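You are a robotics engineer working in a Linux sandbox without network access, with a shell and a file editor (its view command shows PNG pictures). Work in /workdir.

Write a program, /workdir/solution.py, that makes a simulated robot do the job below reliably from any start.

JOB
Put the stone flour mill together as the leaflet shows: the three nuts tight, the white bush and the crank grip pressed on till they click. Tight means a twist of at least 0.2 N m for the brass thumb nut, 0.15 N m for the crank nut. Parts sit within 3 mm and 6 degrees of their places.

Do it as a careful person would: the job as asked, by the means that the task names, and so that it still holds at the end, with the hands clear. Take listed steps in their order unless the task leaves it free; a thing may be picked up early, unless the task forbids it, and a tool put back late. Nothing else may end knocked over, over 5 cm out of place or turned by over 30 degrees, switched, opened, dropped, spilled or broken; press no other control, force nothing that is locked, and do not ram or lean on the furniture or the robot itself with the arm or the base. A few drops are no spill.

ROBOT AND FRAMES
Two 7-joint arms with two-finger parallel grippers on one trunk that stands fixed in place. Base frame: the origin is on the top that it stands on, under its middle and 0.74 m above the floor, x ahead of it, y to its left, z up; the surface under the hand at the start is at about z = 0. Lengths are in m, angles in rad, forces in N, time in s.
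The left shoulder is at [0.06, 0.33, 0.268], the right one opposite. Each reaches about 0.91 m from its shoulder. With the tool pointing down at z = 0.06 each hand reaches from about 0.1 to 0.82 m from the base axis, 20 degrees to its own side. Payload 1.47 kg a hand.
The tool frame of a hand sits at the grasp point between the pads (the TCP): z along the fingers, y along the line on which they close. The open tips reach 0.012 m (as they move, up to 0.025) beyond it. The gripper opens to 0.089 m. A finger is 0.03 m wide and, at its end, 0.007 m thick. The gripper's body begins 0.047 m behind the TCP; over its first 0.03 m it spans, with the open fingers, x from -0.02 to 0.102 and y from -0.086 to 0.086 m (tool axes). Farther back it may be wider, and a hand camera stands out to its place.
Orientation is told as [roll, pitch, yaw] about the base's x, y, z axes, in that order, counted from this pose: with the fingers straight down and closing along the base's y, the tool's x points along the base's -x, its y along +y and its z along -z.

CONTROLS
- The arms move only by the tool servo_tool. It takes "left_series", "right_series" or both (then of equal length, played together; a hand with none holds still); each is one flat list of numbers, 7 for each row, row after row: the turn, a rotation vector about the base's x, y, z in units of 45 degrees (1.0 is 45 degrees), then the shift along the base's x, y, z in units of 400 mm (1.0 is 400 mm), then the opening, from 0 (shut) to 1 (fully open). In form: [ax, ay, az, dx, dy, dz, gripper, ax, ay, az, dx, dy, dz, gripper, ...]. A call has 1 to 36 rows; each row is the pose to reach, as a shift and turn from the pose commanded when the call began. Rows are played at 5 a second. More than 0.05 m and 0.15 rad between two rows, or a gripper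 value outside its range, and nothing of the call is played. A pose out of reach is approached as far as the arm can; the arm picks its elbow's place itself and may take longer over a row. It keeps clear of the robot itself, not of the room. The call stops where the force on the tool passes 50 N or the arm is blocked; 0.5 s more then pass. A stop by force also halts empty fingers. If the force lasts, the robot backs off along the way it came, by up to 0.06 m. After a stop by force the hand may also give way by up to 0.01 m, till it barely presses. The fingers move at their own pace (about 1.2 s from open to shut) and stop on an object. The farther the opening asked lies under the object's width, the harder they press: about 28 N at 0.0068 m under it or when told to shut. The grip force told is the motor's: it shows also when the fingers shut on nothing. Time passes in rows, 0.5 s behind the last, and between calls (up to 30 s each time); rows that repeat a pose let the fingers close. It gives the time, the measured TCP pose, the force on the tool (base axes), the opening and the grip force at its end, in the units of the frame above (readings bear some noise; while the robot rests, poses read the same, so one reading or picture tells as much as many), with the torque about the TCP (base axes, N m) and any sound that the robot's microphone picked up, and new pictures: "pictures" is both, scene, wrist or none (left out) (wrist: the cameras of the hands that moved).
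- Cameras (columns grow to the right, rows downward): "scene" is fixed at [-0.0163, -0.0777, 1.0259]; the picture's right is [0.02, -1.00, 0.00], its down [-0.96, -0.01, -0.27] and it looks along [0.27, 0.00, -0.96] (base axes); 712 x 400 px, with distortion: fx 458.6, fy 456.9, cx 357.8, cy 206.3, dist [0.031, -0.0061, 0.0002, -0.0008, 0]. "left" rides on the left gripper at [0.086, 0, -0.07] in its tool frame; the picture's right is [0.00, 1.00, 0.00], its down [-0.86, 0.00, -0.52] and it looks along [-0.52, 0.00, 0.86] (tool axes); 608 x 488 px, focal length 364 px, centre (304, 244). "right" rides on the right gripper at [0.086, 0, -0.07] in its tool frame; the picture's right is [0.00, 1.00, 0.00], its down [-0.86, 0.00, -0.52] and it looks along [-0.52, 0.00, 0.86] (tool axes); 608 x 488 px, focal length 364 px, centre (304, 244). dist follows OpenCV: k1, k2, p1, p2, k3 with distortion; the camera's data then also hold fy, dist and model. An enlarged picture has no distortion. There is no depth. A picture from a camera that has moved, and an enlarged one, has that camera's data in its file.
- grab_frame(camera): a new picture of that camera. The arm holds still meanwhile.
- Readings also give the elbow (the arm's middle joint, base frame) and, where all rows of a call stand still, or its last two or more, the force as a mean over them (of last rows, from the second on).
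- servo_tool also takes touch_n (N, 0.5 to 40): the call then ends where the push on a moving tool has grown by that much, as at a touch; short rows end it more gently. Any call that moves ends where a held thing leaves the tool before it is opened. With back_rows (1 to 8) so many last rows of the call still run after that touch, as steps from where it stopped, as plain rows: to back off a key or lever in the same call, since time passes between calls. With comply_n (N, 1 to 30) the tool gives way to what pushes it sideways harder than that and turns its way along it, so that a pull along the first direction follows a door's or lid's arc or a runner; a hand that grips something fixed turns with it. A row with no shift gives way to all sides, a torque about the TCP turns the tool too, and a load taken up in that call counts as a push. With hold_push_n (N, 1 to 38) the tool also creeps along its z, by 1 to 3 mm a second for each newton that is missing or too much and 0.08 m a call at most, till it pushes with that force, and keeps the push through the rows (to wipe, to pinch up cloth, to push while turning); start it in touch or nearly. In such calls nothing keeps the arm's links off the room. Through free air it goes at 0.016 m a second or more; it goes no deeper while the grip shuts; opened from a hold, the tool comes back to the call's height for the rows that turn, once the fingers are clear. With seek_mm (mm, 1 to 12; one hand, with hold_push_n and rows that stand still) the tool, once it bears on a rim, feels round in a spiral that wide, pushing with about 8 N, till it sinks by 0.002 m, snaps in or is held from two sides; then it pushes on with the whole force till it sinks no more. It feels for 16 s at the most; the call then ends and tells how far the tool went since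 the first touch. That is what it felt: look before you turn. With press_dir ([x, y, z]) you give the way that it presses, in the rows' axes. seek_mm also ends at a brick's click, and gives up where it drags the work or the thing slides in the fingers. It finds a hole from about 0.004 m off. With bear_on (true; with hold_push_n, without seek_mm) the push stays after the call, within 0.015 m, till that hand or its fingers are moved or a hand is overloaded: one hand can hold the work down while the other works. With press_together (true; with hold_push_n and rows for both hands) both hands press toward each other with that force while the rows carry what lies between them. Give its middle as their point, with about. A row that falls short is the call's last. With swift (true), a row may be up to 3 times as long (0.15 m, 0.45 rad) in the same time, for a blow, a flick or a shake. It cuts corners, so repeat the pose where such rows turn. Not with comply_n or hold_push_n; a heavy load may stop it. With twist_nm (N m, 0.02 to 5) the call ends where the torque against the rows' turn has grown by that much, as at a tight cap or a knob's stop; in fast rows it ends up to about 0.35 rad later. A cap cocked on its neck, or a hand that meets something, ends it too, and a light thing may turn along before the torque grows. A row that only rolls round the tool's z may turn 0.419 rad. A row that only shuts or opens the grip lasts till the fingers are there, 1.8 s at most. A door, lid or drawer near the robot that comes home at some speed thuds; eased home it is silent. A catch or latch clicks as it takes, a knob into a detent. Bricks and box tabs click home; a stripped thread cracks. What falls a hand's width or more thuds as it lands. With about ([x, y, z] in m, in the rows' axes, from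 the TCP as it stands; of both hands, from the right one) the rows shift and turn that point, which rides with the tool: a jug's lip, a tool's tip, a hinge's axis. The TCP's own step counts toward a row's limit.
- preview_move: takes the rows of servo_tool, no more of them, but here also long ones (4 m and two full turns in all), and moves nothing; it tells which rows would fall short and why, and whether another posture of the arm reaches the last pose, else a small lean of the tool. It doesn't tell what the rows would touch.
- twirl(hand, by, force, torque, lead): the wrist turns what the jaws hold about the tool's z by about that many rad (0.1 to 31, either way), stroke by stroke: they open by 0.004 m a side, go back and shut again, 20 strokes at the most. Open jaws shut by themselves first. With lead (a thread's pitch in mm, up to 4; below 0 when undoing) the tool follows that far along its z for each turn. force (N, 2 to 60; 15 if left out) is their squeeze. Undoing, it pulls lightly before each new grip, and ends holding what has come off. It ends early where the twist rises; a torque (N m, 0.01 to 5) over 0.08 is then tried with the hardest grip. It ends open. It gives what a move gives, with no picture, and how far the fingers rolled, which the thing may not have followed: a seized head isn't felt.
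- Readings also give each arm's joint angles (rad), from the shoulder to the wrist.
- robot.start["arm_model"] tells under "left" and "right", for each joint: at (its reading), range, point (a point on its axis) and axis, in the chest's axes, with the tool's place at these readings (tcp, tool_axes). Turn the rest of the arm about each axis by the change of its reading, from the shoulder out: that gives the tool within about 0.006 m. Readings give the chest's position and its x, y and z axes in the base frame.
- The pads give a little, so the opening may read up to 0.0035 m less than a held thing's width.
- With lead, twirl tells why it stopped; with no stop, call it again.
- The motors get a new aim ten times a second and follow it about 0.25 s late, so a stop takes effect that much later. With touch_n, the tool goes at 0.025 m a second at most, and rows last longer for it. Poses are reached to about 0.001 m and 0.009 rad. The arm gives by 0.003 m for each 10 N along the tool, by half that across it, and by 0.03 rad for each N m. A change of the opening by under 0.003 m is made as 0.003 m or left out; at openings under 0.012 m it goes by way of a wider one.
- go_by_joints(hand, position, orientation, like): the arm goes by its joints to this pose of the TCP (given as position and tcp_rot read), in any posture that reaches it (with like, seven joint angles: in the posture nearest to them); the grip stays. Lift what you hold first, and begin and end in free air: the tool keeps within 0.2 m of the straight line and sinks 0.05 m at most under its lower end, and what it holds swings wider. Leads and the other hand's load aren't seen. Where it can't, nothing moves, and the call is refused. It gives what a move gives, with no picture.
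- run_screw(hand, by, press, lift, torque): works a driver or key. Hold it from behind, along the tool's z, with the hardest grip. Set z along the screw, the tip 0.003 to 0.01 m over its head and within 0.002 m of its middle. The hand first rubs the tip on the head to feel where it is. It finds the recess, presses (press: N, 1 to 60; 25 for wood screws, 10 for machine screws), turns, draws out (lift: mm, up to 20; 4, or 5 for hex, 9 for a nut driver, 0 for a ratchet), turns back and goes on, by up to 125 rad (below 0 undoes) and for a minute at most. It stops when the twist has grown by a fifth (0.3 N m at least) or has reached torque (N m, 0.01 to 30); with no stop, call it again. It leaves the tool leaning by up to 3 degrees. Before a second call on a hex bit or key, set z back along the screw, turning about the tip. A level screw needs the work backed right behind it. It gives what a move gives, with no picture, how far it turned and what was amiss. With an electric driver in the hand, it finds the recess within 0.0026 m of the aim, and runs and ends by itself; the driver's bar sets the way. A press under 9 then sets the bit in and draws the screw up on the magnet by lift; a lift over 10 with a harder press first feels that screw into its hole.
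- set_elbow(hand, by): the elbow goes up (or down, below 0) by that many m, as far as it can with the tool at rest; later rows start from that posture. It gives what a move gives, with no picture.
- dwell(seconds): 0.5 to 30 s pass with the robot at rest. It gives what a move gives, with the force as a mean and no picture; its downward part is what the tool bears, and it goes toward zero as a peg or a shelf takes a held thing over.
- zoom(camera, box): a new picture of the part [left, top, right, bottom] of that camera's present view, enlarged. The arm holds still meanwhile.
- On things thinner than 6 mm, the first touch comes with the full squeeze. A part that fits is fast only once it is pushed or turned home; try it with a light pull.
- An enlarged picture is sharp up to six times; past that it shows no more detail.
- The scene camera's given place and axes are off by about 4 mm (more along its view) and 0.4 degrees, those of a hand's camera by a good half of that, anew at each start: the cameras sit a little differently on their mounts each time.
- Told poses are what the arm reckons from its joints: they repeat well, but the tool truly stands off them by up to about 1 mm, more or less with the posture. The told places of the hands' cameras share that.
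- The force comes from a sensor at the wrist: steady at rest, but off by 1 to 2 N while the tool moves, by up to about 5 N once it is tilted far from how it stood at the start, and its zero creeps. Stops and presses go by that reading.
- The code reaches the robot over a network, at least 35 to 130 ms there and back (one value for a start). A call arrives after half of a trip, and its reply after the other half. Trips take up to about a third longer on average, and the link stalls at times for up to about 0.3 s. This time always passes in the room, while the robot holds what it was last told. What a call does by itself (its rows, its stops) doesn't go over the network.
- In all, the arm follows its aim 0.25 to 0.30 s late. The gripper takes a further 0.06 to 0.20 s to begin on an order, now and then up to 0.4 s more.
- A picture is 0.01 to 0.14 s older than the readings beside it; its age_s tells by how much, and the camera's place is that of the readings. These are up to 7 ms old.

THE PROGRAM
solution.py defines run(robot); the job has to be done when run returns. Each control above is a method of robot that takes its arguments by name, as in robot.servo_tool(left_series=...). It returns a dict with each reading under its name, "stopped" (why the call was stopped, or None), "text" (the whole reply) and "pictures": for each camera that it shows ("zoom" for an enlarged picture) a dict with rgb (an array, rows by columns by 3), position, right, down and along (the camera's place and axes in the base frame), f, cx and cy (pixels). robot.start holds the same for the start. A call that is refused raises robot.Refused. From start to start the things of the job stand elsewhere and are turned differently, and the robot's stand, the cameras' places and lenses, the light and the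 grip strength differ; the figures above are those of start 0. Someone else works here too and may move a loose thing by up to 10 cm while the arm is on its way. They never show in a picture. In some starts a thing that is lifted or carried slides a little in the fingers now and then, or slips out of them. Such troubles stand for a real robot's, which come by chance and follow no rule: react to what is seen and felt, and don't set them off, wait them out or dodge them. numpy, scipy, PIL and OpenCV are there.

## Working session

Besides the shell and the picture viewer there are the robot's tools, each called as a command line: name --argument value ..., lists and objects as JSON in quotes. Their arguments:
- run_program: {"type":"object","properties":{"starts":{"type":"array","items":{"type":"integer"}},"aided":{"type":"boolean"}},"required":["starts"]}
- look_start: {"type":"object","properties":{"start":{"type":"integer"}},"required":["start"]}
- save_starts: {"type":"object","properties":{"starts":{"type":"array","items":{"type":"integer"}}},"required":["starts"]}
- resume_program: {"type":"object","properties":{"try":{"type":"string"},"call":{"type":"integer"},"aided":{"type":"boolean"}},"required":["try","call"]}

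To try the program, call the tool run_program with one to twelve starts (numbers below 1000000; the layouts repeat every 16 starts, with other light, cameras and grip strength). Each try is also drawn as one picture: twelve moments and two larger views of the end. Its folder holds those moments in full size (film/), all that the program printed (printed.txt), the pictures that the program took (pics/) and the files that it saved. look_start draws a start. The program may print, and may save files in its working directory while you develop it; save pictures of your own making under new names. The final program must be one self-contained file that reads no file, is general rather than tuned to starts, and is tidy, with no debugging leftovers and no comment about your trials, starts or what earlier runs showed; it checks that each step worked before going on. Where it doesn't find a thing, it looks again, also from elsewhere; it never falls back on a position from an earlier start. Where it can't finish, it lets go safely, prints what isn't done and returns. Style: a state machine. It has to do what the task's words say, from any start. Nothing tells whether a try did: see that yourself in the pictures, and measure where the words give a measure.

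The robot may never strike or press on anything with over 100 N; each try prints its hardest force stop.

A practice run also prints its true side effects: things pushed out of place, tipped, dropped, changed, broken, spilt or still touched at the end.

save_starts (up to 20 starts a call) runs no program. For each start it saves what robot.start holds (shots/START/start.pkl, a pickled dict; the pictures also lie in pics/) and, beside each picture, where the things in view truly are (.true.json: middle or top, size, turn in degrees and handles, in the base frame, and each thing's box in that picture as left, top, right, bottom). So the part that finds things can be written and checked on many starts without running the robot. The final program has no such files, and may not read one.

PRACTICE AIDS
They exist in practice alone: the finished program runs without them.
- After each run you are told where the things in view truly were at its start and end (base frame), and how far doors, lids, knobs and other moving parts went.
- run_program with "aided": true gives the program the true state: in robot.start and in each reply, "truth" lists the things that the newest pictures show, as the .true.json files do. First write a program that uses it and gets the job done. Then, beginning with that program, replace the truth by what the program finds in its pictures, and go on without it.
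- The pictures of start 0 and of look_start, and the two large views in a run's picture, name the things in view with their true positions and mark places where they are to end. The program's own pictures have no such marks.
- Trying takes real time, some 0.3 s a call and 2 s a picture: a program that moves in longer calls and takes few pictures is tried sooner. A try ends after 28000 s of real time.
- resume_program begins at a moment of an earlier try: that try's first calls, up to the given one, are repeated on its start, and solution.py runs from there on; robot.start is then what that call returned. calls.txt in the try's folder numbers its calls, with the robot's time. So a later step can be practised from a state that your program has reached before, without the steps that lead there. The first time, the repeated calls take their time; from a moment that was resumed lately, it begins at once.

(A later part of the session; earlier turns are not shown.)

```bash
cd /workdir/work; cat src/g_plan.py
```

```text
# ---------------------------------------------------------------- planning

DRAWER_RUN = 0.042
HAUL = 0.05
STAND_OFF = 0.06
CLAMP_SLACK = 0.028
PITCHES = (0, 0.2, -0.2, 0.4, -0.4, 0.6, -0.6)
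PUSHER = Hold(0, 1.5, slack=0)


@dataclass
class Errand:
    """One trip with one part. The grasp is the tool's pose in the part's frame; the rest is how the part
    will lie when it is put on the table."""
    thing: Thing
    arm: Arm
    hold: Hold
    grasp: Pose
    rest: Pose
    ease: float
    merit: float
    goal: Pose = None
    step: Step = None

    def to(self, goal, ease, step=None):
        wind = [self.arm.posture(pose @ self.grasp)[0][6] for pose in (self.thing.pose, goal)] if ease > 0 else (0, 0)
        return Errand(self.thing, self.arm, self.hold, self.grasp, self.rest, min(self.ease, ease),
                      self.merit + 0.3 * ease - 0.02 * abs(wind[1] - wind[0]), goal, step)

    @property
    def rank(self):
        return self.ease > 0, self.ease + self.merit

    def attitude(self):
        return attitude(settled(self.thing.kind, self.rest))

    def bulk(self):
        return np.vstack([hand_points(self.hold.opening), self.grasp.inverse(part_points(self.thing.kind))])


def best(errands):
    return max(errands, key=lambda errand: errand.rank, default=None)


def feasible(errand):
    return errand is not None and errand.ease > 0


def grasp_pose(spot, hold, heading, pitch=0.0):
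    """The tool with its tips at a spot; when it is pitched, with their lower corner there."""
    corner = np.sign(pitch) * np.array([10 * MM, 0.0, -0.5 * MM])
    return hand_pose(spot, heading, pitch) @ Pose(corner - (0.0, 0.0, tip_length(hold.width)))


def resting(kind, R):
    """A part in this attitude on the table, with its middle over the origin."""
    return Pose((*-(R @ kind.middle)[:2], -(part_points(kind) @ R[2]).min()), R)


def settled(kind, pose):
    """Where a part comes to lie that is let go in this pose: it tips over its lowest edge toward upright."""
    fall = pose.lean - max(lean for lean in kind.leans if lean < pose.lean + 0.1)
    if fall < 0.1:
        return pose
    edge = min(pose(part_points(kind)), key=lambda point: point[2])
    R = turned(fall * unit(cross(pose.R[:, 2], UP)))
    return resting(kind, R @ pose.R).shifted((edge + R @ (pose(kind.middle) - edge)) * (1, 1, 0))


def attitude(pose):
    """0 for a part that stands upright, 1 for one on its side, 2 for one upside down."""
    return int(np.searchsorted((0.4, 2.3), pose.lean))


def side_holds(kind, hold):
    """For a part on its side: holds, their places along its axis, and their headings against it."""
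    yield hold, max(hold.spot[2], 0.65 * kind.height), 0.0
    if kind in (SHAFT, PILLAR):
        yield from ((hold, share * kind.height, 0.0) for share in (0.15, 0.3, 0.45, 0.85))
    if kind not in (SHAFT, HOPPER, SPRING):
        yield Hold(kind.height / MM, 0), kind.height / 2, math.pi / 2


def rolling_grasps(thing):
    """An oblong part that has fallen over is taken across its length, and let go rolled so far that it falls
    from its back on its side, or from its side on its foot."""
    kind, pose, usual = thing.kind, thing.pose, thing.kind.holds[0]
    length, middle = pose.R @ about_z(usual.headings[0])[:, 0], pose((*usual.spot[:2], kind.body.high[2] / 2))
    up, width, depth, rolls = -pose.R[:, 2], usual.width, kind.body.high[2], (-0.75, 0.75)
    if attitude(pose) == 1:
        way = np.sign(cross(pose.R[:, 2], UP) @ length)
        up, width, depth, rolls = way * cross(length, pose.R[:, 2]), depth, width, [way * (pose.lean - 0.87)]
    hold = Hold(width / MM, 0, slack=12)
    frame = Pose(middle + max(-3 * MM, depth / 2 - 0.015) * up, np.column_stack([length, cross(up, length), up]))
    for heading, pitch, roll in itertools.product((0, math.pi), PITCHES, (*rolls, 0.0)):
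        tool = frame @ grasp_pose((0, 0, 0), hold, heading, pitch)
        yield hold, pose.inverse @ tool, abs(pitch), resting(kind, turned(roll * length) @ pose.R)


def grasps(thing, any_way):
    """The ways to take a part: the hold, the grasp, how awkward it is, and how the part will then be put down."""
    kind, pose, hold = thing.kind, thing.pose, thing.kind.holds[0]
    upright, as_it_lies = resting(kind, np.eye(3)), resting(kind, pose.R)
    if attitude(pose) == 0:
        for number, hold in enumerate(kind.holds if any_way else [hold]):
            for heading, pitch in itertools.product(hold.headings, PITCHES if any_way else (0,)):
                yield hold, grasp_pose(hold.spot, hold, heading, pitch), abs(pitch) + 0.2 * number, upright
    elif any_way and kind.oblong and (attitude(pose) == 1 or kind is CRANK):
        yield from rolling_grasps(thing)
    elif any_way and attitude(pose) == 1:
        x, y, z = pose((*hold.spot[:2], max(hold.spot[2], 0.65 * kind.height)))
        spot, heading = (x, y, max(z - 10 * MM, MM)), math.atan2(pose.R[1, 2], pose.R[0, 2])
        for turn, pitch in ((0, 0.9), (0, 1.05), (math.pi, -0.6), (0, 0.5), (math.pi, -0.3)):
            if pose.lean - abs(pitch) < 1.0:
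                yield hold, pose.inverse @ grasp_pose(spot, hold, heading + turn, pitch), 0.0, upright
        for other, at, side in side_holds(kind, hold):
            x, y, z = pose((0, 0, at))
            for turn, pitch in itertools.product((side, side + math.pi), PITCHES):
                tool = grasp_pose((x, y, max(z - 10 * MM, MM)), other, heading + turn, pitch)
                yield other, pose.inverse @ tool, abs(pitch) + 5 * abs(at - kind.middle[2]), as_it_lies
    elif any_way:
        spot = (*pose((*hold.spot[:2], kind.middle[2]))[:2], MM)
        lean = next((lean for lean in kind.leans if abs(lean - math.pi / 2) < 0.1 and not kind.oblong), 1.36)
        for heading, pitch in itertools.product(hold.headings if pose.lean > 2.9 else (0, math.pi), (1.05, *PITCHES)):
            tool = grasp_pose(spot, hold, pose.yaw + heading, pitch)
            yield hold, pose.inverse @ tool, abs(pitch), as_it_lies
            if pitch in (1.05, -0.6):
                axis = -np.sign(pitch) * tool.R[:, 1]
                turn = angle_about(axis, pose.R[:, 2], UP) % TURN - lean
                yield hold, pose.inverse @ tool, 0.0, resting(kind, turned(turn * axis) @ pose.R)


def tight_grasps(thing):
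    """The same for a part that is hemmed in: with the jaws barely open, and with the edge of the pads."""
    for (hold, grasp, awkward, rest), edge in itertools.product(grasps(thing, True), (0, -8 * MM, 8 * MM)):
        tool = thing.pose @ grasp
        tool = tool.shifted(edge * cross(UP, tool.R[:, 1]))
        yield Hold(hold.width / MM, 0, slack=7), thing.pose.inverse @ tool, awkward + 30 * abs(edge), rest


def pushes(thing, way):
    """The tool's poses with the fingers close behind a part that is to be pushed this way."""
    outline, across = thing.outline, cross(UP, way)
    for pitch, side, turn in itertools.product((*PITCHES, 0.8), (0, -8 * MM, 8 * MM), np.arange(8) * TURN / 8):
        spot = thing.middle * (1, 1, 0) + side * across + PUSHER.spot
        tool = grasp_pose(spot, PUSHER, math.atan2(way[1], way[0]) + turn, pitch)
        low = tool(hand_points(PUSHER.opening))
        low = low[low[:, 2] < thing.top + 3 * MM]
        ahead = outline[np.abs((outline - spot) @ across) < np.abs((low - spot) @ across).max() + 3 * MM]
        lead = low[np.argmax(low @ way - 0.05 * low[:, 2])]
        if lead[2] < 0.04:
            yield tool.shifted(((ahead @ way).min() - (low @ way).max() - 3 * MM) * way)


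def escapes(outline, ways, around, crowd):
    """The shifts along these ways that get an outline away from some columns and run into none; the best first."""
    runs, least, moves = np.arange(0.01, 0.125, 0.01), min(clearance(outline, around), 3 * MM) - 1.5 * MM, []
    for way in ways:
        free = np.cumprod([clearance(outline + run * way, around) > least for run in runs]) * (runs > 0.025)
        rooms = np.array([clearance(outline + run * way, crowd) for run in runs])
        gains = (rooms - clearance(outline, crowd) - 0.1 * runs) * free
        moves += [(gains.max(), runs[gains.argmax()] * way)] * bool(gains.max() > 0)
    return [shift for _, shift in sorted(moves, key=lambda move: -move[0])]


def spins(pose, period):
    return [pose.spun(angle) for angle in np.arange(0, TURN - 0.01, period or TURN / 24)]


def sagging(seat):
    """A drawer that has been started into its opening and hangs there."""
    return seat @ Pose((0, 0, -2.6 * MM), turned((0.06, 0, 0)))


def track(start, goal):
    """The outlines of the base as it is dragged to a goal, and may turn on the way."""
    rim = along(level(BASE.solids[0].loops[0], 0), 0.01)[0]
    return np.vstack([pose.spun(slew * min(7 * apart(pose.p, start.p), 0.3))(rim)
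                      for pose in line(start, goal, 0.012) for slew in (-1, 0, 1)])


class Planner:
    """Chooses hands, grasps and places so that every move is within reach and clear."""

    def __init__(self, room):
        self.room = room
        self.site = None
        self.busy = None

    def spaces(self, without):
        return {arm: Space(self.room, arm, without) for arm in self.room.arms}

    def picks(self, thing, spaces, any_way, tight=False):
        picks = []
        for hold, grasp, awkward, rest in tight_grasps(thing) if tight else grasps(thing, any_way):
            tool, points = thing.pose @ grasp, hand_points(hold.opening)
            body = points[points[:, 2] < -0.035]
            if any_way and min(clearance(tool(body), thing.columns), (rest @ grasp)(body)[:, 2].min() - 3 * MM) < 2 * MM:
                continue
            for arm, space in spaces.items():
                ease = space.ease(tool, points)
                merit = 0.3 * ease - awkward + 0.15 * (arm is self.busy)
                picks.append(Errand(thing, arm, hold, grasp, rest, ease, merit))
        return sorted(picks, key=lambda pick: pick.rank, reverse=True)

    @staticmethod
    def placing(space, pick, goal, step):
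        """The ease of putting a part at its goal."""
        if step is None:
            return space.ease(goal @ pick.grasp, pick.bulk)
        points = hand_points(pick.hold.opening)
        if step.kind is DRAWER:
            return min(space.ease(drawn_out(goal, 0.012) @ pick.grasp, points),
                       space.ease(drawn_out(goal, DRAWER_RUN + 0.008) @ pick.grasp, pick.bulk))
        return space.ease(goal.raised(0.01) @ pick.grasp, points, max(step.entry - step.at[2], 0.03) + 0.01)

    def direct(self, thing, goals, step, without=()):
        """The best single trip of a part to one of the goals."""
        spaces, known, errands = self.spaces((thing, *without)), {}, []
        picks = [pick for pick in self.picks(thing, spaces, step is None) if pick.ease > 0]
        for arm in self.room.arms:
            for pick, goal in itertools.product([pick for pick in picks if pick.arm is arm][:12], goals):
                tool = goal @ pick.grasp
                key = (arm, *np.round([*tool.p, *tool.R[:, 0]], 3))
                if key not in known:
                    known[key] = self.placing(spaces[arm], pick, goal, step)
                errands.append(pick.to(goal, known[key], step))
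        return best(errands)

    def blocker(self, errand):
        """The loose part that is most in the way of an errand."""
        points = [(errand.thing.pose @ errand.grasp)(hand_points(errand.hold.opening))]
        if errand.goal:
            runs = (0.0, DRAWER_RUN + 0.008) if errand.step and errand.step.kind is DRAWER else (0.0,)
            points += [(drawn_out(errand.goal, run) @ errand.grasp)(errand.bulk) for run in runs]
        return min((thing for thing in self.room.movable if thing is not errand.thing),
                   key=lambda thing: min(clearance(some, thing.columns, 0.2) for some in points))

    def free_spots(self, thing):
        """Spots with room for a part and the fingers, off the base's and the drawer's way; nearest first."""
        site, floor = self.site or self.room.base.pose, self.room.floor
        front = 0.05 if self.room.done(step_of(DRAWER)) else 0.15
        columns = [*self.room.around([thing]),
                   column(*site((0, -front / 2, 0))[:2], 1, half=(0.085, 0.055 + front / 2), yaw=site.yaw),
                   *(column(*pose.p[:2], 1, 0.09) for pose in line(self.room.base.pose, site, 0.02) if self.site)]
        spare = gaps(floor, columns)[0].min(axis=1) - apart(thing.kind.low, thing.kind.high) / 2.5
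        cost = sum(np.linalg.norm(floor - place * (1, 1, 0), axis=1) for place in (thing.middle, site.p))
        spots = []
        for i in np.argsort(cost - 4 * np.minimum(spare, 0.04)):
            if spare[i] > 0.016 and all(apart(floor[i], spot) > 0.035 for spot in spots):
                spots.append(floor[i])
        return spots

    def put_away(self, picks, spaces, suits=lambda errand: True):
        """A trip to the nearest free spot that suits, with one of these grasps."""
        thing, narrow = picks[0].thing, []
        spots = self.free_spots(thing)
        for spot in spots[:60] + spots[60::3]:
            errands = []
            for pick, turn in itertools.product(picks, np.arange(12) * TURN / 12):
                goal = flat(*spot, turn) @ pick.rest
                errands.append(pick.to(goal, self.placing(spaces[pick.arm], pick, goal, None)))
            errands.sort(key=lambda errand: errand.rank, reverse=True)
            for errand in filter(feasible, errands[:12 if Thing(thing.kind, picks[0].rest).period else 1]):
                if errand.ease < min(0.5, picks[-1].ease):
                    narrow.append(errand)
                elif suits(errand):
                    return errand
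        return next(filter(suits, sorted(narrow, key=lambda errand: -errand.ease)[:20]), None)

    def aside(self, thing, suits=lambda errand: True, waiting=(), tight=False):
        """Moves a part to a free spot, as near upright as it can be; if it is hemmed in, its neighbour goes first,
        or else it is pushed out."""
        spaces = self.spaces((thing,))
        picks = [pick for pick in self.picks(thing, spaces, True, tight) if pick.ease > 0]
        for way_up in range(3):
            few = [pick for arm in spaces
                   for pick in [pick for pick in picks if pick.arm is arm and pick.attitude == way_up][:2]]
            few.sort(key=lambda pick: -pick.ease)
            errand = few and (self.put_away(few, spaces, suits)
                              or way_up < attitude(thing.pose) and self.put_away(few, spaces))
            if errand:
                return errand
        if picks or thing in waiting:
            return None
        if tight:
            return self.shove(thing)
        pick = best(self.picks(thing, self.spaces((thing, *self.room.movable)), True))
        return (feasible(pick) and self.aside(self.blocker(pick), waiting=(*waiting, thing))
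                or self.aside(thing, suits, waiting, True))

    def shove(self, thing):
        """A push that gets a part away from what stands next to it, or else the mill away from the part."""
        room, base, around = self.room, self.room.base, self.room.around([thing])
        ways = [about_z(bearing)[:, 0] for bearing in np.arange(36) * TURN / 36] * (thing in room.movable)
        pushed = (self.push([thing], shift) for shift in escapes(thing.outline, ways, around, around))
        outline = np.vstack([part.outline for part in room.mill if part.kind in (BASE, DRAWER)])
        ways = [side * axis for axis in base.pose.R.T[:2] for side in (-1, 1)]
        moved = (self.push([base, *room.mill], shift)
                 for shift in escapes(outline, ways, room.around(room.mill), thing.columns)
                 if self.workable(base.pose.shifted(shift), 0.1))
        return next(filter(None, itertools.chain(pushed, moved)), None)

    def push(self, things, shift):
        """A push with the closed fingers that moves the first of these things, and the others with it."""
        thing, spaces, points = things[0], self.spaces(things), hand_points(PUSHER.opening)
        around, riders = self.room.around(things), [piece for rider in things[1:] for piece in rider.columns]
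        for tool in pushes(thing, unit(shift)):
            stops = [tool.shifted(share * shift) for share in (0, 1, 0.67, 0.33)]
            if clearance(tool(points), riders + around) > MM and all(clearance(stop(points), around) > MM for stop in stops):
                for arm, space in spaces.items():
                    if all(space.comfort(stop) > 0 and space.ease(stop, points) > -0.17 for stop in stops):
                        return Errand(thing, arm, PUSHER, thing.pose.inverse @ tool, thing.pose, 1.0, 0.0,
                                      thing.pose.shifted(shift))
        return None

    def toward(self, thing, goals, step):
        """The next trip that gets a part nearer to one of the goals."""
        errand = self.direct(thing, goals, step)
        if feasible(errand):
            return errand
        errand = self.direct(thing, goals, step, self.room.movable)

        def suits(trip):
            moved = Thing(thing.kind, settled(thing.kind, trip.goal))
            if trip.attitude:
                picks = self.picks(moved, self.spaces((thing,)), True)
                return any(pick.attitude < trip.attitude and pick.ease > 0.5 for pick in picks)
            then = self.direct(moved, goals, step, (thing, *self.room.movable))
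            return feasible(then) and then.ease > 0.2

        return feasible(errand) and self.aside(self.blocker(errand)) or self.aside(thing, suits)

    def tow(self):
        """A drag of the base toward its site; what lies in its way goes first."""
        base, spaces = self.room.base, self.spaces(self.room.mill)
        way = self.site.p - base.pose.p
        goal = base.pose.shifted(unit(way) * min(np.linalg.norm(way), HAUL))
        for thing in self.room.movable:
            if clearance(track(base.pose, goal), thing.columns) < 6 * MM:
                return self.aside(thing)
        picks = [pick for pick in self.picks(base, spaces, True) if pick.ease > 0]
        for pick in picks:
            pick.merit += 0.5 * abs((goal @ pick.grasp).R[:, 1] @ unit(way))
        errand = best(pick.to(goal, spaces[pick.arm].ease(goal @ pick.grasp, hand_points(pick.hold.opening)))
                      for pick in picks)
        return errand if feasible(errand) else None

    def errand_for(self, step):
        room, base = self.room, self.room.base.pose
        if not room.done(LEAFLET[0]) and not self.workable(base, 0.4 if self.site else 0.1):
            self.site = self.site and Pose(self.site.p, base.R)
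            if not (self.site and self.workable(self.site, 0.5)):
                self.site = self.better_site()
            return self.site and self.tow()
        self.site = None
        lane = [column(*base((0, -0.11, 0))[:2], 1, half=(0.052, 0.065), yaw=base.yaw)]
        for thing in room.movable if step.kind is DRAWER else ():
            if clearance(thing.pose(part_points(thing.kind)), lane) < 0 and thing.kind is not DRAWER:
                return self.aside(thing)
        goals = spins(room.seat(step), step.period)
        if step.kind is CRANK:
            eases = [self.clamp(goal, CRANK.height, room.fitted(SHAFT))[0] for goal in goals]
            goals = [goal for goal, ease in zip(goals, eases) if ease >= min(0.8, max(eases))]
        things = sorted((thing for thing in room.loose if thing.kind is step.kind),
                        key=lambda thing: apart(thing.pose.p, goals[0].p))
        return next(filter(None, (self.toward(thing, goals, step) for thing in things)), None)

    def over(self, spot, hold, without, arms=None, other_tool=None):
        """The ease, arm and pose with which a hand best works at a spot from above, free to turn."""
        choices = []
        for arm in arms or self.room.arms:
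            space = Space(self.room, arm, without, other_tool)
            tool = arm.wound(grasp_pose(spot, hold, 0.0), 0.0)
            choices.append((space.ease(tool, swept_points(hold.opening)), arm, tool))
        return max(choices, key=lambda choice: choice[0] * (1.1 if choice[1] is self.busy else 1.0))

    def at_knob(self, drawer):
        """The ease, arm and grasp with which a hand best takes the drawer's knob and pushes it home."""
        points, choices = hand_points(DRAWER_KNOB.opening), []
        home = drawn_out(self.room.seat(step_of(DRAWER)), 8 * MM - step_of(DRAWER).proud)
        for (arm, space), heading in itertools.product(self.spaces((drawer,)).items(), DRAWER_KNOB.headings):
            grasp = grasp_pose(DRAWER_KNOB.spot, DRAWER_KNOB, heading)
            choices.append((min(space.ease(pose.raised(5 * MM) @ grasp, points) for pose in (drawer.pose, home)), arm, grasp))
        return max(choices, key=lambda choice: choice[0] * (1.1 if choice[1] is self.busy else 1.0))

    def clamp(self, crank, width, *without, nut=True):
        """The ease, arm and pose with which a level hand best closes over the crank's end and leaves room
        for the other hand at the nut; and that hand's pose."""
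        centre, points, choices = crank((*PIN.middle[:2], width / 2)), hand_points(width + CLAMP_SLACK), []
        for arm in self.room.arms:
            space = Space(self.room, arm, without)
            for slant, side in itertools.product(np.radians(range(-90, 91, 15)), (UP, -UP)):
                way = -about_z(crank.yaw + slant)[:, 0]
                tool = Pose(centre, np.column_stack([cross(side, way), side, way])).advanced(0.011 - tip_length(width))
                ease = min(space.ease(tool, points, 0.0), space.ease(tool.advanced(-STAND_OFF), points))
                choices.append((ease - 0.05 * abs(slant), arm, tool, None))
        choices.sort(key=lambda choice: -choice[0])
        if nut:
            hold, few = CRANK_NUT.holds[0], choices[:4]
            spot = np.append(crank.p[:2], step_of(CRANK_NUT).at[2]) + hold.spot
            partners = [self.over(spot, hold, without, [self.room.other(arm)], tool) for _, arm, tool, _ in few]
            choices = [(min(choice[0], ease), *choice[1:3], tool) for choice, (ease, _, tool) in zip(few, partners)]
        return max(choices, key=lambda choice: choice[0])

    def workable(self, site, least):
        """Whether the steps that need the most room have this much ease, with the base at a site
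        and loose parts gone."""
        trial = Room(self.room.arms)
        trial.clutter = self.room.fixed
        trial.things = [Thing(BASE, site), *(thing for thing in self.room.loose if thing not in self.room.movable)]
        planner = Planner(trial)
        spaces = planner.spaces(())

        def eases(step):
            thing, hold = Thing(step.kind, trial.seat(step, BASE)), step.kind.holds[0]
            if step.kind is NUT:
                return [planner.over(thing.pose(hold.spot), hold, ())[0]]
            if step.kind is DRAWER and planner.at_knob(Thing(DRAWER, sagging(thing.pose)))[0] <= least:
                return []
            if step.kind is CRANK:
                return (planner.clamp(goal, CRANK.height)[0] for goal in spins(thing.pose, SIXTH))
            return (self.placing(space, Errand(thing, arm, hold, grasp, Pose(), 1, 0), thing.pose, step)
                    for arm, space in spaces.items() for _, grasp, _, _ in grasps(thing, False))

        return all(any(ease > least for ease in eases(step))
                   for step in LEAFLET if step.kind in (DRAWER, BRIDGE, NUT, CRANK))

    def better_site(self):
        """A workable site for the base, as near as may be to where it stands, with few parts in the way."""
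        room, base, sites = self.room, self.room.base.pose, []
        fixed = [*room.fixed, *map(foot_of, room.arms)]
        room_now = min(clearance(track(base, base), fixed) - 2 * MM, 0.01)
        for far, bearing in itertools.product((0.03, 0.05, 0.075, 0.1, 0.14, 0.19, 0.25), np.arange(16) * TURN / 16):
            site = base.shifted(far * about_z(bearing)[:, 0])
            outlines = track(base, site)
            if site.p[0] > 0.15 and clearance(outlines, fixed) > room_now:
                in_way = sum(clearance(outlines, thing.columns) < 6 * MM for thing in room.loose)
                sites.append((0.3 * in_way + 10 * far, site))
        sites.sort(key=lambda pair: pair[0])
        return next((site for _, site in sites if self.workable(site, 0.7)), None)
```

```bash
cd /workdir/work; cat src/c_parts.py
```

```text
# ---------------------------------------------------------------- the kit (sizes in mm)

SIXTH = TURN / 6
THREAD = 1 * MM
THROW = (72, 0)
ALL_ROUND = tuple(range(0, 360, 15))


class Hold:
    """Where the jaws can take an upright part: its width there, the place of their tips, their headings,
    and how much wider they open for it."""

    def __init__(self, width, tips, at=(0, 0), headings=ALL_ROUND, slack=16):
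        self.width, self.spot, self.headings = width * MM, np.array([*at, tips]) * MM, np.radians(headings)
        self.opening = self.width + slack * MM


class Kind:
    """A sort of part: its shape upright on its foot, its colour against the table's (lightness, red and blue on a
    log scale, and how much they vary), its holds (the first is the one for fitting it), the turn after which
    it looks the same (none if it is round), the other angles at which it can lie on the table and, if it is
    oblong, the way it has then tipped, and lines on it that only help to tell which way it lies."""

    def __init__(self, name, solids, colour, holds, period=0.0, leans=(), tipped=(), marks=()):
        self.name, self.solids, self.holds, self.period, self.marks = name, solids, holds, period, marks
        self.body = max(solids, key=lambda solid: np.prod(solid.high - solid.low))
        self.leans, self.oblong = np.radians([0, *leans]), bool(tipped)
        self.attitudes = [turned(lean * about_z(way)[:, 1])
                          for lean, way in itertools.zip_longest(self.leans, np.radians([0, *tipped]), fillvalue=0)]
        self.colour, self.gloss = np.array(colour[:3]), colour[3]
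        self.low = np.min([solid.low for solid in solids], axis=0)
        self.high = np.max([solid.high for solid in solids], axis=0)
        self.middle, self.height = (self.low + self.high) / 2, self.high[2]
        self.corners = np.array(list(itertools.product(*zip(self.low, self.high))))

    def unlike(self, colour):
        """How far a colour is from the part's own. Gloss changes the strength of a hue, but hardly its sort."""
        lighter, redder, bluer = colour - self.colour
        strength, sort = math.hypot(*self.colour[1:]), math.atan2(self.colour[2], self.colour[1])
        shades = (0.025 + 0.1 * self.gloss * strength, 0.022 + 0.015 * strength, 0.2 * self.gloss)
        return np.linalg.norm(about_z(-sort) @ (redder, bluer, lighter) / shades)


def ring(outer, height, bevel, inner, lead_in):
    return Lathe([(inner, 0), (outer, 0), (outer, height - bevel), (outer - bevel, height),
                  (inner + lead_in, height), (inner, height - lead_in)])


def knob(radius, height):
    return Lathe([(3.3, 1), (4.3, 0), (6.5, 0), (7.1, 0.6), (7.1, 4.8), (radius - 0.5, 4.8), (radius, 5.3),
                  (radius, height - 0.9), (radius - 0.9, height), (0, height), (0, 13), (3.3, 13)])


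def base_solids():
    return [Prism([rectangle(-72, 72, -45, 45, 8)], 0, 46), Prism([rectangle(-71, 71, -44, 44, 7)], 46, 47),
            tube(0, 26.1, 47, 51, 1.2), tube(0, 3.9, 51, 81.5, 1.2),
            *(tube(0, 2.95, 47, 119.3, 1.0, (x, 0)) for x in (-54, 54)),
            Wire([(-29.8, -45.02, 7.7), (29.8, -45.02, 7.7), (29.8, -45.02, 39), (-29.8, -45.02, 39)])]


def drawer_solids():
    """The origin lies where the front plate meets the box."""
    return [Prism([rectangle(-28.6, 28.6, 0, 77.6), rectangle(-25.1, 25.1, 0.01, 73.8)], 0, 27.3, floor=3.2),
            Prism([rectangle(-33.6, 33.6, -5.8, 0)], 0, 32.6), Prism([rectangle(-5.9, 5.9, -27.5, -5.8, 2)], 6, 25.3)]


def runner_solids():
    return [Lathe([(4.2, 0), (23.7, 0), (23.7, 19), (22.7, 20), (10.5, 20), (10.5, 10), (4.2, 10)]),
            Prism([arc(10.45), hexagon(12.3)], 10, 20),
            *(Wire(level(arc(2.9, at=at), 20)) for at in arc(14.4, 0, 300, count=6))]


def bridge_solids():
    half = np.vstack([[(38, -10.9), (65.2, -12.5), (65.2, 12.5), (38, 10.9)], arc(29.8, 21.5, 158.5, count=24)])
    return [Prism([np.vstack([half, -half]), arc(16.5), arc(3.8, at=(54, 0)), arc(3.8, at=(-54, 0))], 0, 7.5)]


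def crank_solids():
    outline = np.vstack([arc(11.9, 34.3, 325.7, count=40), arc(9, -132, 132, THROW, 34)])
    return [Prism([outline, hexagon(10.5)], 0, 7.7), tube(0, 3, 7.7, 25.3, 0.9, THROW)]


def shaft_solids():
    return [Prism([hexagon(11.5)], 1, 10), tube(0, 7, 10, 93.1), Prism([hexagon(10)], 93.1, 99.2),
            Prism([hexagon(8.4)], 100.5, 100.7), tube(0, 3, 100.7, 114.7, 1.0)]


def hopper_solids():
    return [Lathe([(12.5, 0), (15.5, 0), (15.5, 5), (18, 5), (29.6, 36), (29.6, 56), (27.6, 56), (26.6, 55),
                   (26.6, 36), (12.5, 5)])]


def lid_solids():
    return [Lathe([(9.4, 0), (26, 0), (26, 6), (29.7, 6), (29.7, 13.1), (28.9, 13.9), (10.3, 13.9), (9.4, 13)])]


def plug(bore, stem, step, flange, height):
    return Lathe([(bore, 0), (stem, 0), (stem, step), (flange, step), (flange, height - 0.85),
                  (flange - 0.85, height), (bore, height)])


def grip_solids():
    return [Lathe([(3.2, 0), (8.9, 0), (10.85, 1.9), (10.85, 19.2), (12.3, 28), (10.8, 35), (6.1, 37.5), (0, 37.5),
                   (0, 20), (3.2, 20)])]


ACROSS, LENGTHWISE, SLANTING = (0, 180), (90, 270), (-35, 35, 145, 215)
GREEN, WOOD, BLACK, STEEL = (-0.4, -0.1, 0.01, 1), (-0.05, 0.19, -0.2, 1.3), (-0.7, 0, 0.01, 1.3), (-0.1, 0, 0, 1.6)
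BASE = Kind("base", base_solids(), GREEN, [Hold(7.8, 65)], TURN)
CORK = Kind("cork pad", [ring(23.7, 8, 0.5, 4.25, 1)], (-0.24, 0.31, -0.32, 1), [Hold(47.2, 1.5)], leans=(90,))
DRAWER = Kind("drawer", drawer_solids(), WOOD,
              [Hold(57.8, 6, (0, 22), LENGTHWISE), Hold(3.9, 10, (0, 75.7), ACROSS),
               *(Hold(3.7, 10, (x, 26), LENGTHWISE) for x in (-26.9, 26.9))], TURN,
              leans=(90, 90, 176), tipped=(3.7, 176.3, 90))
DRAWER_KNOB = Hold(12, 7, (0, -24), LENGTHWISE)
SPRING = Kind("spring", [Lathe([(4.9, 0), (6.6, 1.3), (6.6, 14.8), (4.9, 14.8)])], STEEL, [Hold(14, 3)], leans=(90,),
              marks=[Wire(level(arc(6.62), z)) for z in np.arange(2.4, 14, 2.35)])
BED = Kind("bed stone", [ring(23.7, 16, 0.9, 7.9, 1)], (-0.35, 0.01, 0, 1), [Hold(48, 3)], leans=(90,))
RUNNER = Kind("runner stone", runner_solids(), (0.12, 0.11, -0.14, 1), [Hold(48, 4)], SIXTH, leans=(90, 180))
PILLAR = Kind("pillar", [ring(8.75, 53, 0.5, 3.5, 0.7)], BLACK, [Hold(18, 30)], leans=(90,))
CASING = Kind("casing", [ring(29.7, 53, 0.7, 26.7, 0.7)], (-0.35, 0, 0, 1.3), [Hold(59.6, 30)], leans=(90,))
BRIDGE = Kind("bridge", bridge_solids(), GREEN, [Hold(59, 1.3, headings=ACROSS), Hold(59, 1.3, headings=SLANTING)],
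              TURN / 2)
NUT = Kind("brass nut", [knob(12.35, 17)], (-0.1, 0.38, -0.55, 3), [Hold(25.4, 6)], leans=(43, 90, 180))
HOPPER = Kind("hopper", hopper_solids(), (-1.0, 0.52, -0.44, 2), [Hold(59.8, 37)], leans=(69.5, 180))
SHAFT = Kind("shaft", shaft_solids(), STEEL, [Hold(14, 80)], SIXTH, leans=(90,))
LID = Kind("lid", lid_solids(), WOOD, [Hold(59, 7)], leans=(180,))
BUSH = Kind("bush", [plug(7.3, 9, 7.5, 13.25, 15.9)], (0.32, 0.02, -0.01, 1), [Hold(26.8, 9)], leans=(60.5, 90, 180))
CRANK = Kind("crank", crank_solids(), GREEN,
             [Hold(13.8, 1.3, (29, 0), ACROSS), Hold(24, 1.3, headings=SLANTING), Hold(6, 11, THROW)], TURN,
             leans=(90, 90, 109, 109, 167), tipped=(87.7, -87.7, 87.7, -87.7, 180))
PIN = Kind("crank's pin", CRANK.solids[-1:], STEEL, [])
TIP = Kind("shaft's tip", SHAFT.solids[-1:], STEEL, [])
WASHER = Kind("washer", [ring(10.7, 4.8, 0.4, 3.45, 0.6)], (0.2, 0.01, 0.01, 2), [Hold(21.6, 0.9)], leans=(90,))
CRANK_NUT = Kind("crank nut", [knob(13.3, 17.2)], BLACK, [Hold(27.2, 6)], leans=(38.5, 90, 180))
GRIP = Kind("crank grip", grip_solids(), WOOD, [Hold(24.6, 20)], leans=(87.2, 152, 180))
HOLDER = Kind("shaft in its holder", [Prism([rectangle(-24, 24, -24, 24, 2), rectangle(-8, 8, -8, 8)], 0, 31.5),
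                                      tube(0, 7, 31.5, 98), tube(0, 3, 98, 119.7)], WOOD, [], TURN / 4)


class State(enum.Enum):
    SURVEY = "look over the table and find the parts"
    CHOOSE = "work out what is to be done next"
    LOCATE = "look at a part from close by"
    SEARCH = "give up the place where a part was thought to be"
    GRASP = "pick it up"
    SET_DOWN = "put it on a free spot of the table"
    SHOVE = "push it out to where it can be picked up, or the mill away from it"
    DRAG = "drag the base toward a place where it can be worked on"
    ALIGN = "bring it over the mill and measure both"
    INSERT = "lower it to its seat"
    SLIDE = "start the drawer into its opening"
    CHECK = "let go and see that it sits"
    SHUT = "shut the drawer"
    TIGHTEN = "turn a nut tight"
    PRESS = "press the bush home"
    SQUEEZE = "squeeze the grip home"
    FINISH = "set the crank as the leaflet shows it"
    RECOVER = "get clear after trouble"
    LEAVE = "take the hands away and report"


class Step:
    """One part's fitting. Its seat lies in the frame of the part it ends on (the height in that of the base);
    it meets the part it slips over, or a peg on that, at the entry height, is set with so much push (N),
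    and may stand proud of its seat until it is made fast. A delicate one is never rubbed into its place."""

    def __init__(self, kind, at, entry, onto=BASE, over=None, peg=None, push=12.0, delicate=False,
                 fasten=None, proud=0.0, twist=0.0):
        self.kind, self.at, self.entry, self.proud = kind, np.array(at) * MM, entry * MM, proud * MM
        self.onto, self.over, self.peg = onto, over or onto, peg
        self.push, self.delicate, self.fasten, self.twist = push, delicate, fasten, twist
        self.period = SIXTH if kind is CRANK else kind.period


LEAFLET = [
    Step(CORK, (0, 0, 51), 81.5, push=4.5),
    Step(DRAWER, (0, -45, 9.2), 9.2, push=9, fasten=State.SHUT, proud=44),
    Step(SPRING, (0, 0, 59), 81.5, push=8.5),
    Step(BED, (0, 0, 59), 78),
    Step(RUNNER, (0, 0, 75.5), 81.5),
    Step(PILLAR, (54, 0, 47), 119),
    Step(PILLAR, (-54, 0, 47), 119),
    Step(CASING, (0, 0, 47), 95.5),
    Step(BRIDGE, (0, 0, 100), 119),
    Step(NUT, (54, 0, 107.5), 119, fasten=State.TIGHTEN, proud=6.5, twist=0.2),
    Step(NUT, (-54, 0, 107.5), 119, fasten=State.TIGHTEN, proud=6.5, twist=0.2),
    Step(HOPPER, (0, 0, 102.3), 107.5, BRIDGE),
    Step(SHAFT, (0, 0, 83.4), 95.5, RUNNER),
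    Step(LID, (0, 0, 152.3), 158.3, HOPPER),
    Step(BUSH, (0, 0, 158.3), 176.5, LID, SHAFT, fasten=State.PRESS, proud=1.2),
    Step(CRANK, (0, 0, 175.8), 183, SHAFT, push=5, delicate=True),
    Step(WASHER, (0, 0, 183.7), 198, SHAFT, peg=TIP, push=7, delicate=True),
    Step(CRANK_NUT, (0, 0, 188.4), 198, SHAFT, peg=TIP, push=9, fasten=State.TIGHTEN, proud=6, twist=0.15),
    Step(GRIP, (*THROW, 183.5), 201.1, CRANK, peg=PIN, push=2.5, delicate=True, fasten=State.SQUEEZE, proud=2),
]


def step_of(kind):
    return next(step for step in LEAFLET if step.kind is kind)
```

```bash
cd /workdir/work; cat src/e_room.py
```

```text
# ---------------------------------------------------------------- the room

def skin(box, gap):
    """Points on the faces of a box."""
    axes = [np.linspace(a, b, math.ceil((b - a) / gap) + 1) for a, b in zip(box.low, box.high)]
    points = np.array(np.meshgrid(*axes)).reshape(3, -1).T
    return points[(np.isclose(points, box.low) | np.isclose(points, box.high)).any(axis=1)]


@functools.lru_cache(maxsize=None)
def hand_skin(millimetres):
    opening = millimetres * MM
    return np.vstack([skin(box, 8 * MM) for box in fingers(opening)]
                     + [skin(box, max(12 * MM, -0.2 * box.high[2])) for box in hand_body(opening)])


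def hand_points(opening):
    """Points all over the fingers, the gripper, its camera and the wrist."""
    return hand_skin(round(min(max(opening, 0.0), OPEN) / MM))


def swept_points(opening):
    """The same for a hand that turns all the way round."""
    points = hand_points(opening)
    return np.vstack([points[i % 7::7] @ about_z(i * TURN / 16) for i in range(16)])


@functools.lru_cache(maxsize=None)
def solid_points(solid):
    if isinstance(solid, Lathe):
        return np.vstack([solid.at + level(arc(r, count=17), z) for r, z in solid.profile])
    return np.vstack([along(level(solid.loops[0], z), 6 * MM)[0] for z in (solid.low[2], solid.high[2])])


@functools.lru_cache(maxsize=None)
def part_points(kind):
    return np.vstack([solid_points(solid) for solid in kind.solids if not isinstance(solid, Wire)])


def column(x, y, top, radius=0.0, half=None, yaw=0.0):
    """An upright obstacle: a round one, or an oblong one of these half sizes."""
    return (x, y, math.cos(yaw), math.sin(yaw), *(half or (0.0, 0.0)), radius, top)


def columns_of(solids, pose):
    for solid in solids:
        middle, half = pose((solid.low + solid.high) / 2), (solid.high - solid.low) / 2
        top = middle[2] + np.abs(pose.R[2]) @ half
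        if isinstance(solid, Lathe) and abs(pose.R[2, 2]) > 0.95:
            yield column(*middle[:2], top, half[0])
        elif not isinstance(solid, Wire):
            level_axis = np.abs(pose.R[2]).argmin()
            yaw = math.atan2(pose.R[1, level_axis], pose.R[0, level_axis])
            yield column(*middle[:2], top, half=tuple((np.abs(about_z(-yaw) @ pose.R) @ half)[:2]), yaw=yaw)


def gaps(points, columns):
    """For each point and column, how far the point is beside it and how far above it."""
    x, y, c, s, a, b, radius, top = np.asarray(columns, np.float32).T
    points = np.asarray(points, np.float32)
    dx, dy = points[:, :1] - x, points[:, 1:2] - y
    u, v = np.abs(c * dx + s * dy) - a, np.abs(c * dy - s * dx) - b
    beside = np.hypot(np.maximum(u, 0), np.maximum(v, 0)) + np.minimum(np.maximum(u, v), 0) - radius
    return beside, points[:, 2:] - top


def clearance(points, columns, enough=0.04):
    """How near the points come to any column; below zero they are within one."""
    low, high = points.min(axis=0), points.max(axis=0)
    beside, above = gaps([(*(low + high)[:2] / 2, low[2])], columns)
    near = (beside[0] < apart(low, high) / 2 + enough) & (above[0] < enough)
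    if not near.any():
        return enough
    columns = np.asarray(columns)[near]
    beside, above = gaps(points[points[:, 2] < columns[:, 7].max() + enough], columns)
    gap = np.hypot(np.maximum(beside, 0), np.maximum(above, 0)) + np.minimum(np.maximum(beside, above), 0)
    return min(float(gap.min()), enough)


TRUNK = [column(0, 0, 0.05, 0.058), column(-0.022, 0, 0.118, half=(0.1, 0.03)), column(-0.03, 0, 1.0, 0.045)]


def foot_of(arm):
    return column(*arm.shoulder[:2], 0.34, 0.066)


@dataclass(eq=False)
class Thing:
    """A part on the table, in a hand or, with its step, on the mill. A stray one may lie any way up."""
    kind: Kind
    pose: Pose
    step: Step = None
    fast: bool = False
    stray: bool = False

    @property
    def middle(self):
        return self.pose(self.kind.middle)

    @property
    def corners(self):
        return self.pose(self.kind.corners)

    @property
    def top(self):
        return self.corners[:, 2].max()

    @property
    def period(self):
        """The turn about the vertical after which it looks the same; none if it always does."""
        return self.kind.period if abs(self.pose.R[2, 2]) > 0.9 else TURN

    @property
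    def outline(self):
        """Points round the ground that it covers."""
        hull = cv2.convexHull(np.float32(self.pose(part_points(self.kind))[:, :2]))
        return along(level(hull[:, 0].astype(float), 0), 4 * MM)[0]

    @property
    def columns(self):
        return list(columns_of(self.kind.solids, self.pose))


class Room:
    """What is known to stand within the arms' reach, the clutter that was there from the start, the spots seen to be
    table, the poses that an arm failed to get to, and the parts that were not where they were thought to be."""

    def __init__(self, arms):
        self.arms = arms
        self.things, self.clutter, self.foreign, self.holders, self.denied, self.doubts = [], [], [], [], [], []
        self.floor = np.zeros((0, 3))

    def other(self, arm):
        return self.arms[1 - self.arms.index(arm)]

    @property
    def mill(self):
        return [thing for thing in self.things if thing.step or thing.kind is BASE]

    @property
    def loose(self):
        return [thing for thing in self.things if not thing.step and thing.kind is not BASE]

    @property
    def movable(self):
        """The loose parts that can be put aside; the shaft only stands in its holder."""
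        return [thing for thing in self.loose if thing.kind is not SHAFT or thing.pose.lean > 0.5]

    @property
    def base(self):
        return self.fitted(BASE)

    def fitted(self, kind):
        return next(thing for thing in self.mill if thing.kind is kind)

    @property
    def fixed(self):
        """What is not to be moved, as columns."""
        return [*TRUNK, *self.clutter, *(holder.columns[0] for holder in self.holders)]

    def around(self, things):
        """Everything else that stands on the table, as columns."""
        return [*self.fixed, *map(foot_of, self.arms),
                *(piece for other in self.things if other not in things for piece in other.columns)]

    @property
    def missing(self):
        kit = collections.Counter([BASE] + [step.kind for step in LEAFLET])
        return list((kit - collections.Counter(thing.kind for thing in self.things)).elements())

    def add(self, things, shots):
        for thing in things:
            if thing.kind is BASE:
                thing.pose = lettered_way(thing, shots)
            elif thing.kind is HOLDER:
                self.holders, thing = [thing], Thing(SHAFT, thing.pose.raised(5 * MM))
            self.things.append(thing)

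    def done(self, step):
        return next((thing for thing in self.things if thing.step is step), None)

    def seat(self, step, mate=None):
        """Where a step's part comes to rest, going by the part it ends on or by another mate."""
        frame = self.fitted(mate or step.onto).pose
        home = flat(*frame(step.at * (1, 1, 0))[:2], step.at[2], frame.yaw)
        return drawn_out(home, step.proud) if step.kind is DRAWER else home.raised(step.proud)

    def move_mill(self, pose):
        before, after = (flat(*each.p[:2], yaw=each.yaw) for each in (self.base.pose, pose))
        for thing in self.mill:
            thing.pose = after @ before.inverse @ thing.pose

    def bodies(self, around):
        """The parts that may hide some of this one."""
        return [(thing.kind.solids, thing.pose) for thing in self.things
                if around.kind.solids[0] not in thing.kind.solids and apart(thing.middle, around.middle) < 0.2]


class Space:
    """What one arm has to keep clear of, with the other arm parked or at a given pose."""

    def __init__(self, room, arm, without=(), other_tool=None):
        self.room, self.arm, other = room, arm, room.other(arm)
        tool, links = other.frames(other.posture(other_tool or other.parking)[0])
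        columns = [*room.fixed, foot_of(other), *columns_of(fingers(0.05) + hand_body(0.05), tool),
                   *(column(x, y, z + LINK_RADIUS, LINK_RADIUS) for x, y, z in links),
                   *(piece for thing in room.things if thing not in without for piece in thing.columns)]
        self.for_links, self.for_hand = np.array(columns), np.array(columns + [foot_of(arm)])
        self.housing = other.shoulder + (0.025, 0, 0)

    def leeway(self, tool):
        """How far the gripper and its camera are from the zone that the robot keeps free round the other shoulder."""
        return min(apart(point, self.housing) - radius + np.interp(point[2], (0.13, 0.25, 0.4), (0.04, 0.0, -0.02))
                   for point, radius in ((tool((0, 0, -0.06)), 0.18), (tool(MOUNT.p), 0.145)))

    def lifted(self, pose, height):
        """A pose raised to a height, and moved over as far as it takes for the arm to get there."""
        pose = pose.raised(max(0.0, height - pose.p[2]))
        for _ in range(3):
            away = unit((pose.p - self.housing) * (1, 1, 0))
            pose = self.arm.within_reach(pose.shifted(away * 1.2 * max(0.012 - self.leeway(pose), 0.0)))
        return pose

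    def gap(self, tool, links, points):
        return min(clearance(tool(points), self.for_hand), clearance(links, self.for_links, 0.1) - LINK_RADIUS,
                   self.leeway(tool) + 0.012)

    def comfort(self, tool):
        """How far the arm is from its limits at a pose: above zero it gets there, from one on with room to spare."""
        joints, reach = self.arm.posture(tool)
        wrist = tool((0.0, 0.0, -WRIST))
        if any(arm is self.arm and apart(pose.p, tool.p) < 0.02 and pose.angle_to(tool) < 0.3
               for arm, pose in self.room.denied):
            return -1.0
        return min((2.75 - max(abs(joints[4]), abs(joints[6]))) / 0.6, (3.15 - joints[3]) / 0.1, (reach - 0.008) / 0.04,
                   (joints[5] - 0.05 - 0.3 * min(abs(joints[4]), 1)) / 0.15, self.leeway(tool) / 0.03,
                   *((apart(wrist, arm.shoulder) - 0.185) / 0.04 for arm in self.room.arms))

    def ease(self, tool, points, rise=0.06):
        """Like comfort, for a hand that comes down to a pose and has to pass what stands there."""
        comfort = min(self.comfort(tool), self.comfort(tool.raised(rise)))
        if comfort < 0:
            return comfort
        links = self.arm.frames(self.arm.posture(tool)[0])[1]
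        over_table = tool(points[points[:, 2] < -0.03])[:, 2].min()
        room = (min(self.gap(tool, links, points), over_table) - 3 * MM) / 0.012
        return min(comfort, room, 1.0) + 0.04 * (min(comfort, 3) + min(room, 3)) * (room > 0)

    def passage(self, start, goal, points, margin):
        """The stops (pose and joints) within a clear swing between two postures, close enough to follow it;
        None if it isn't clear. The margin is a function of the tool's place."""
        frames = self.arm.swing(start, goal)
        if any(self.gap(tool, links, points) < margin(tool.p) or tool(points)[:, 2].min() < 0.02 for tool, links in frames):
            return None
        places = np.array([tool.p for tool, _ in frames])
        bulge = np.linalg.norm(places - np.linspace(places[0], places[-1], len(places)), axis=1).max()
        sag = min(places[0, 2], places[-1, 2]) - places[:, 2].min()
        legs = math.ceil(math.sqrt(max(bulge / 0.16, sag / 0.035, 1.0)))
        return [(self.arm.frames(joints)[0], joints) for joints in np.linspace(start, goal, legs + 1)[1:-1]]

    def ways(self, goal):
        """The stops of ways to above a goal: straight across and ever higher, and then with a detour."""
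        arm = self.arm

        def ends(height):
            return [self.lifted(pose, height) for pose in (arm.aim, goal)]

        yield from map(ends, np.arange(0.06, 0.42, 0.02))
        for height in (0.3, 0.38, 0.2):
            (first, last), detours = ends(height), []
            for out, bearing, end in itertools.product((0.33, 0.45), np.arange(-1.6, 1.7, 0.4), (first, last)):
                stop = hand_pose(arm.shoulder * (1, 1, 0) + about_z(bearing) @ (out, 0, height), 0.0)
                detours.append(arm.wound(stop, arm.posture(end)[0][6]))
            detours.sort(key=lambda stop: apart(stop.p, first.p) + apart(stop.p, last.p))
            yield from ([first, stop, last] for stop in detours if self.comfort(stop) > 0)

    def route(self, goal, points):
        """The pose to rise to and the stops to swing through, on a way with room to spare or else a narrow one."""
        arm = self.arm
        here, plain = min(self.gap(*arm.frames(arm.joints), points), 0.005), arm.posture(arm.tool)[0]
        for margin in (lambda place: 0.018, lambda place: min(0.005, here - 2 * MM + 0.1 * apart(place, arm.tool.p)),
                       lambda place: min(here, 0.0) - 3 * MM):
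            for stops in self.ways(goal):
                postures, swings = [arm.posture(stop)[0] for stop in stops], []
                postures[0] = arm.joints + wrap(postures[0] - plain)
                for start, end, stop in zip(postures, postures[1:], stops[1:]):
                    between = self.passage(start, end, points, margin)
                    if between is None:
                        break
                    swings += [*between, (stop, end)]
                else:
                    return stops[0], swings
        return None
```

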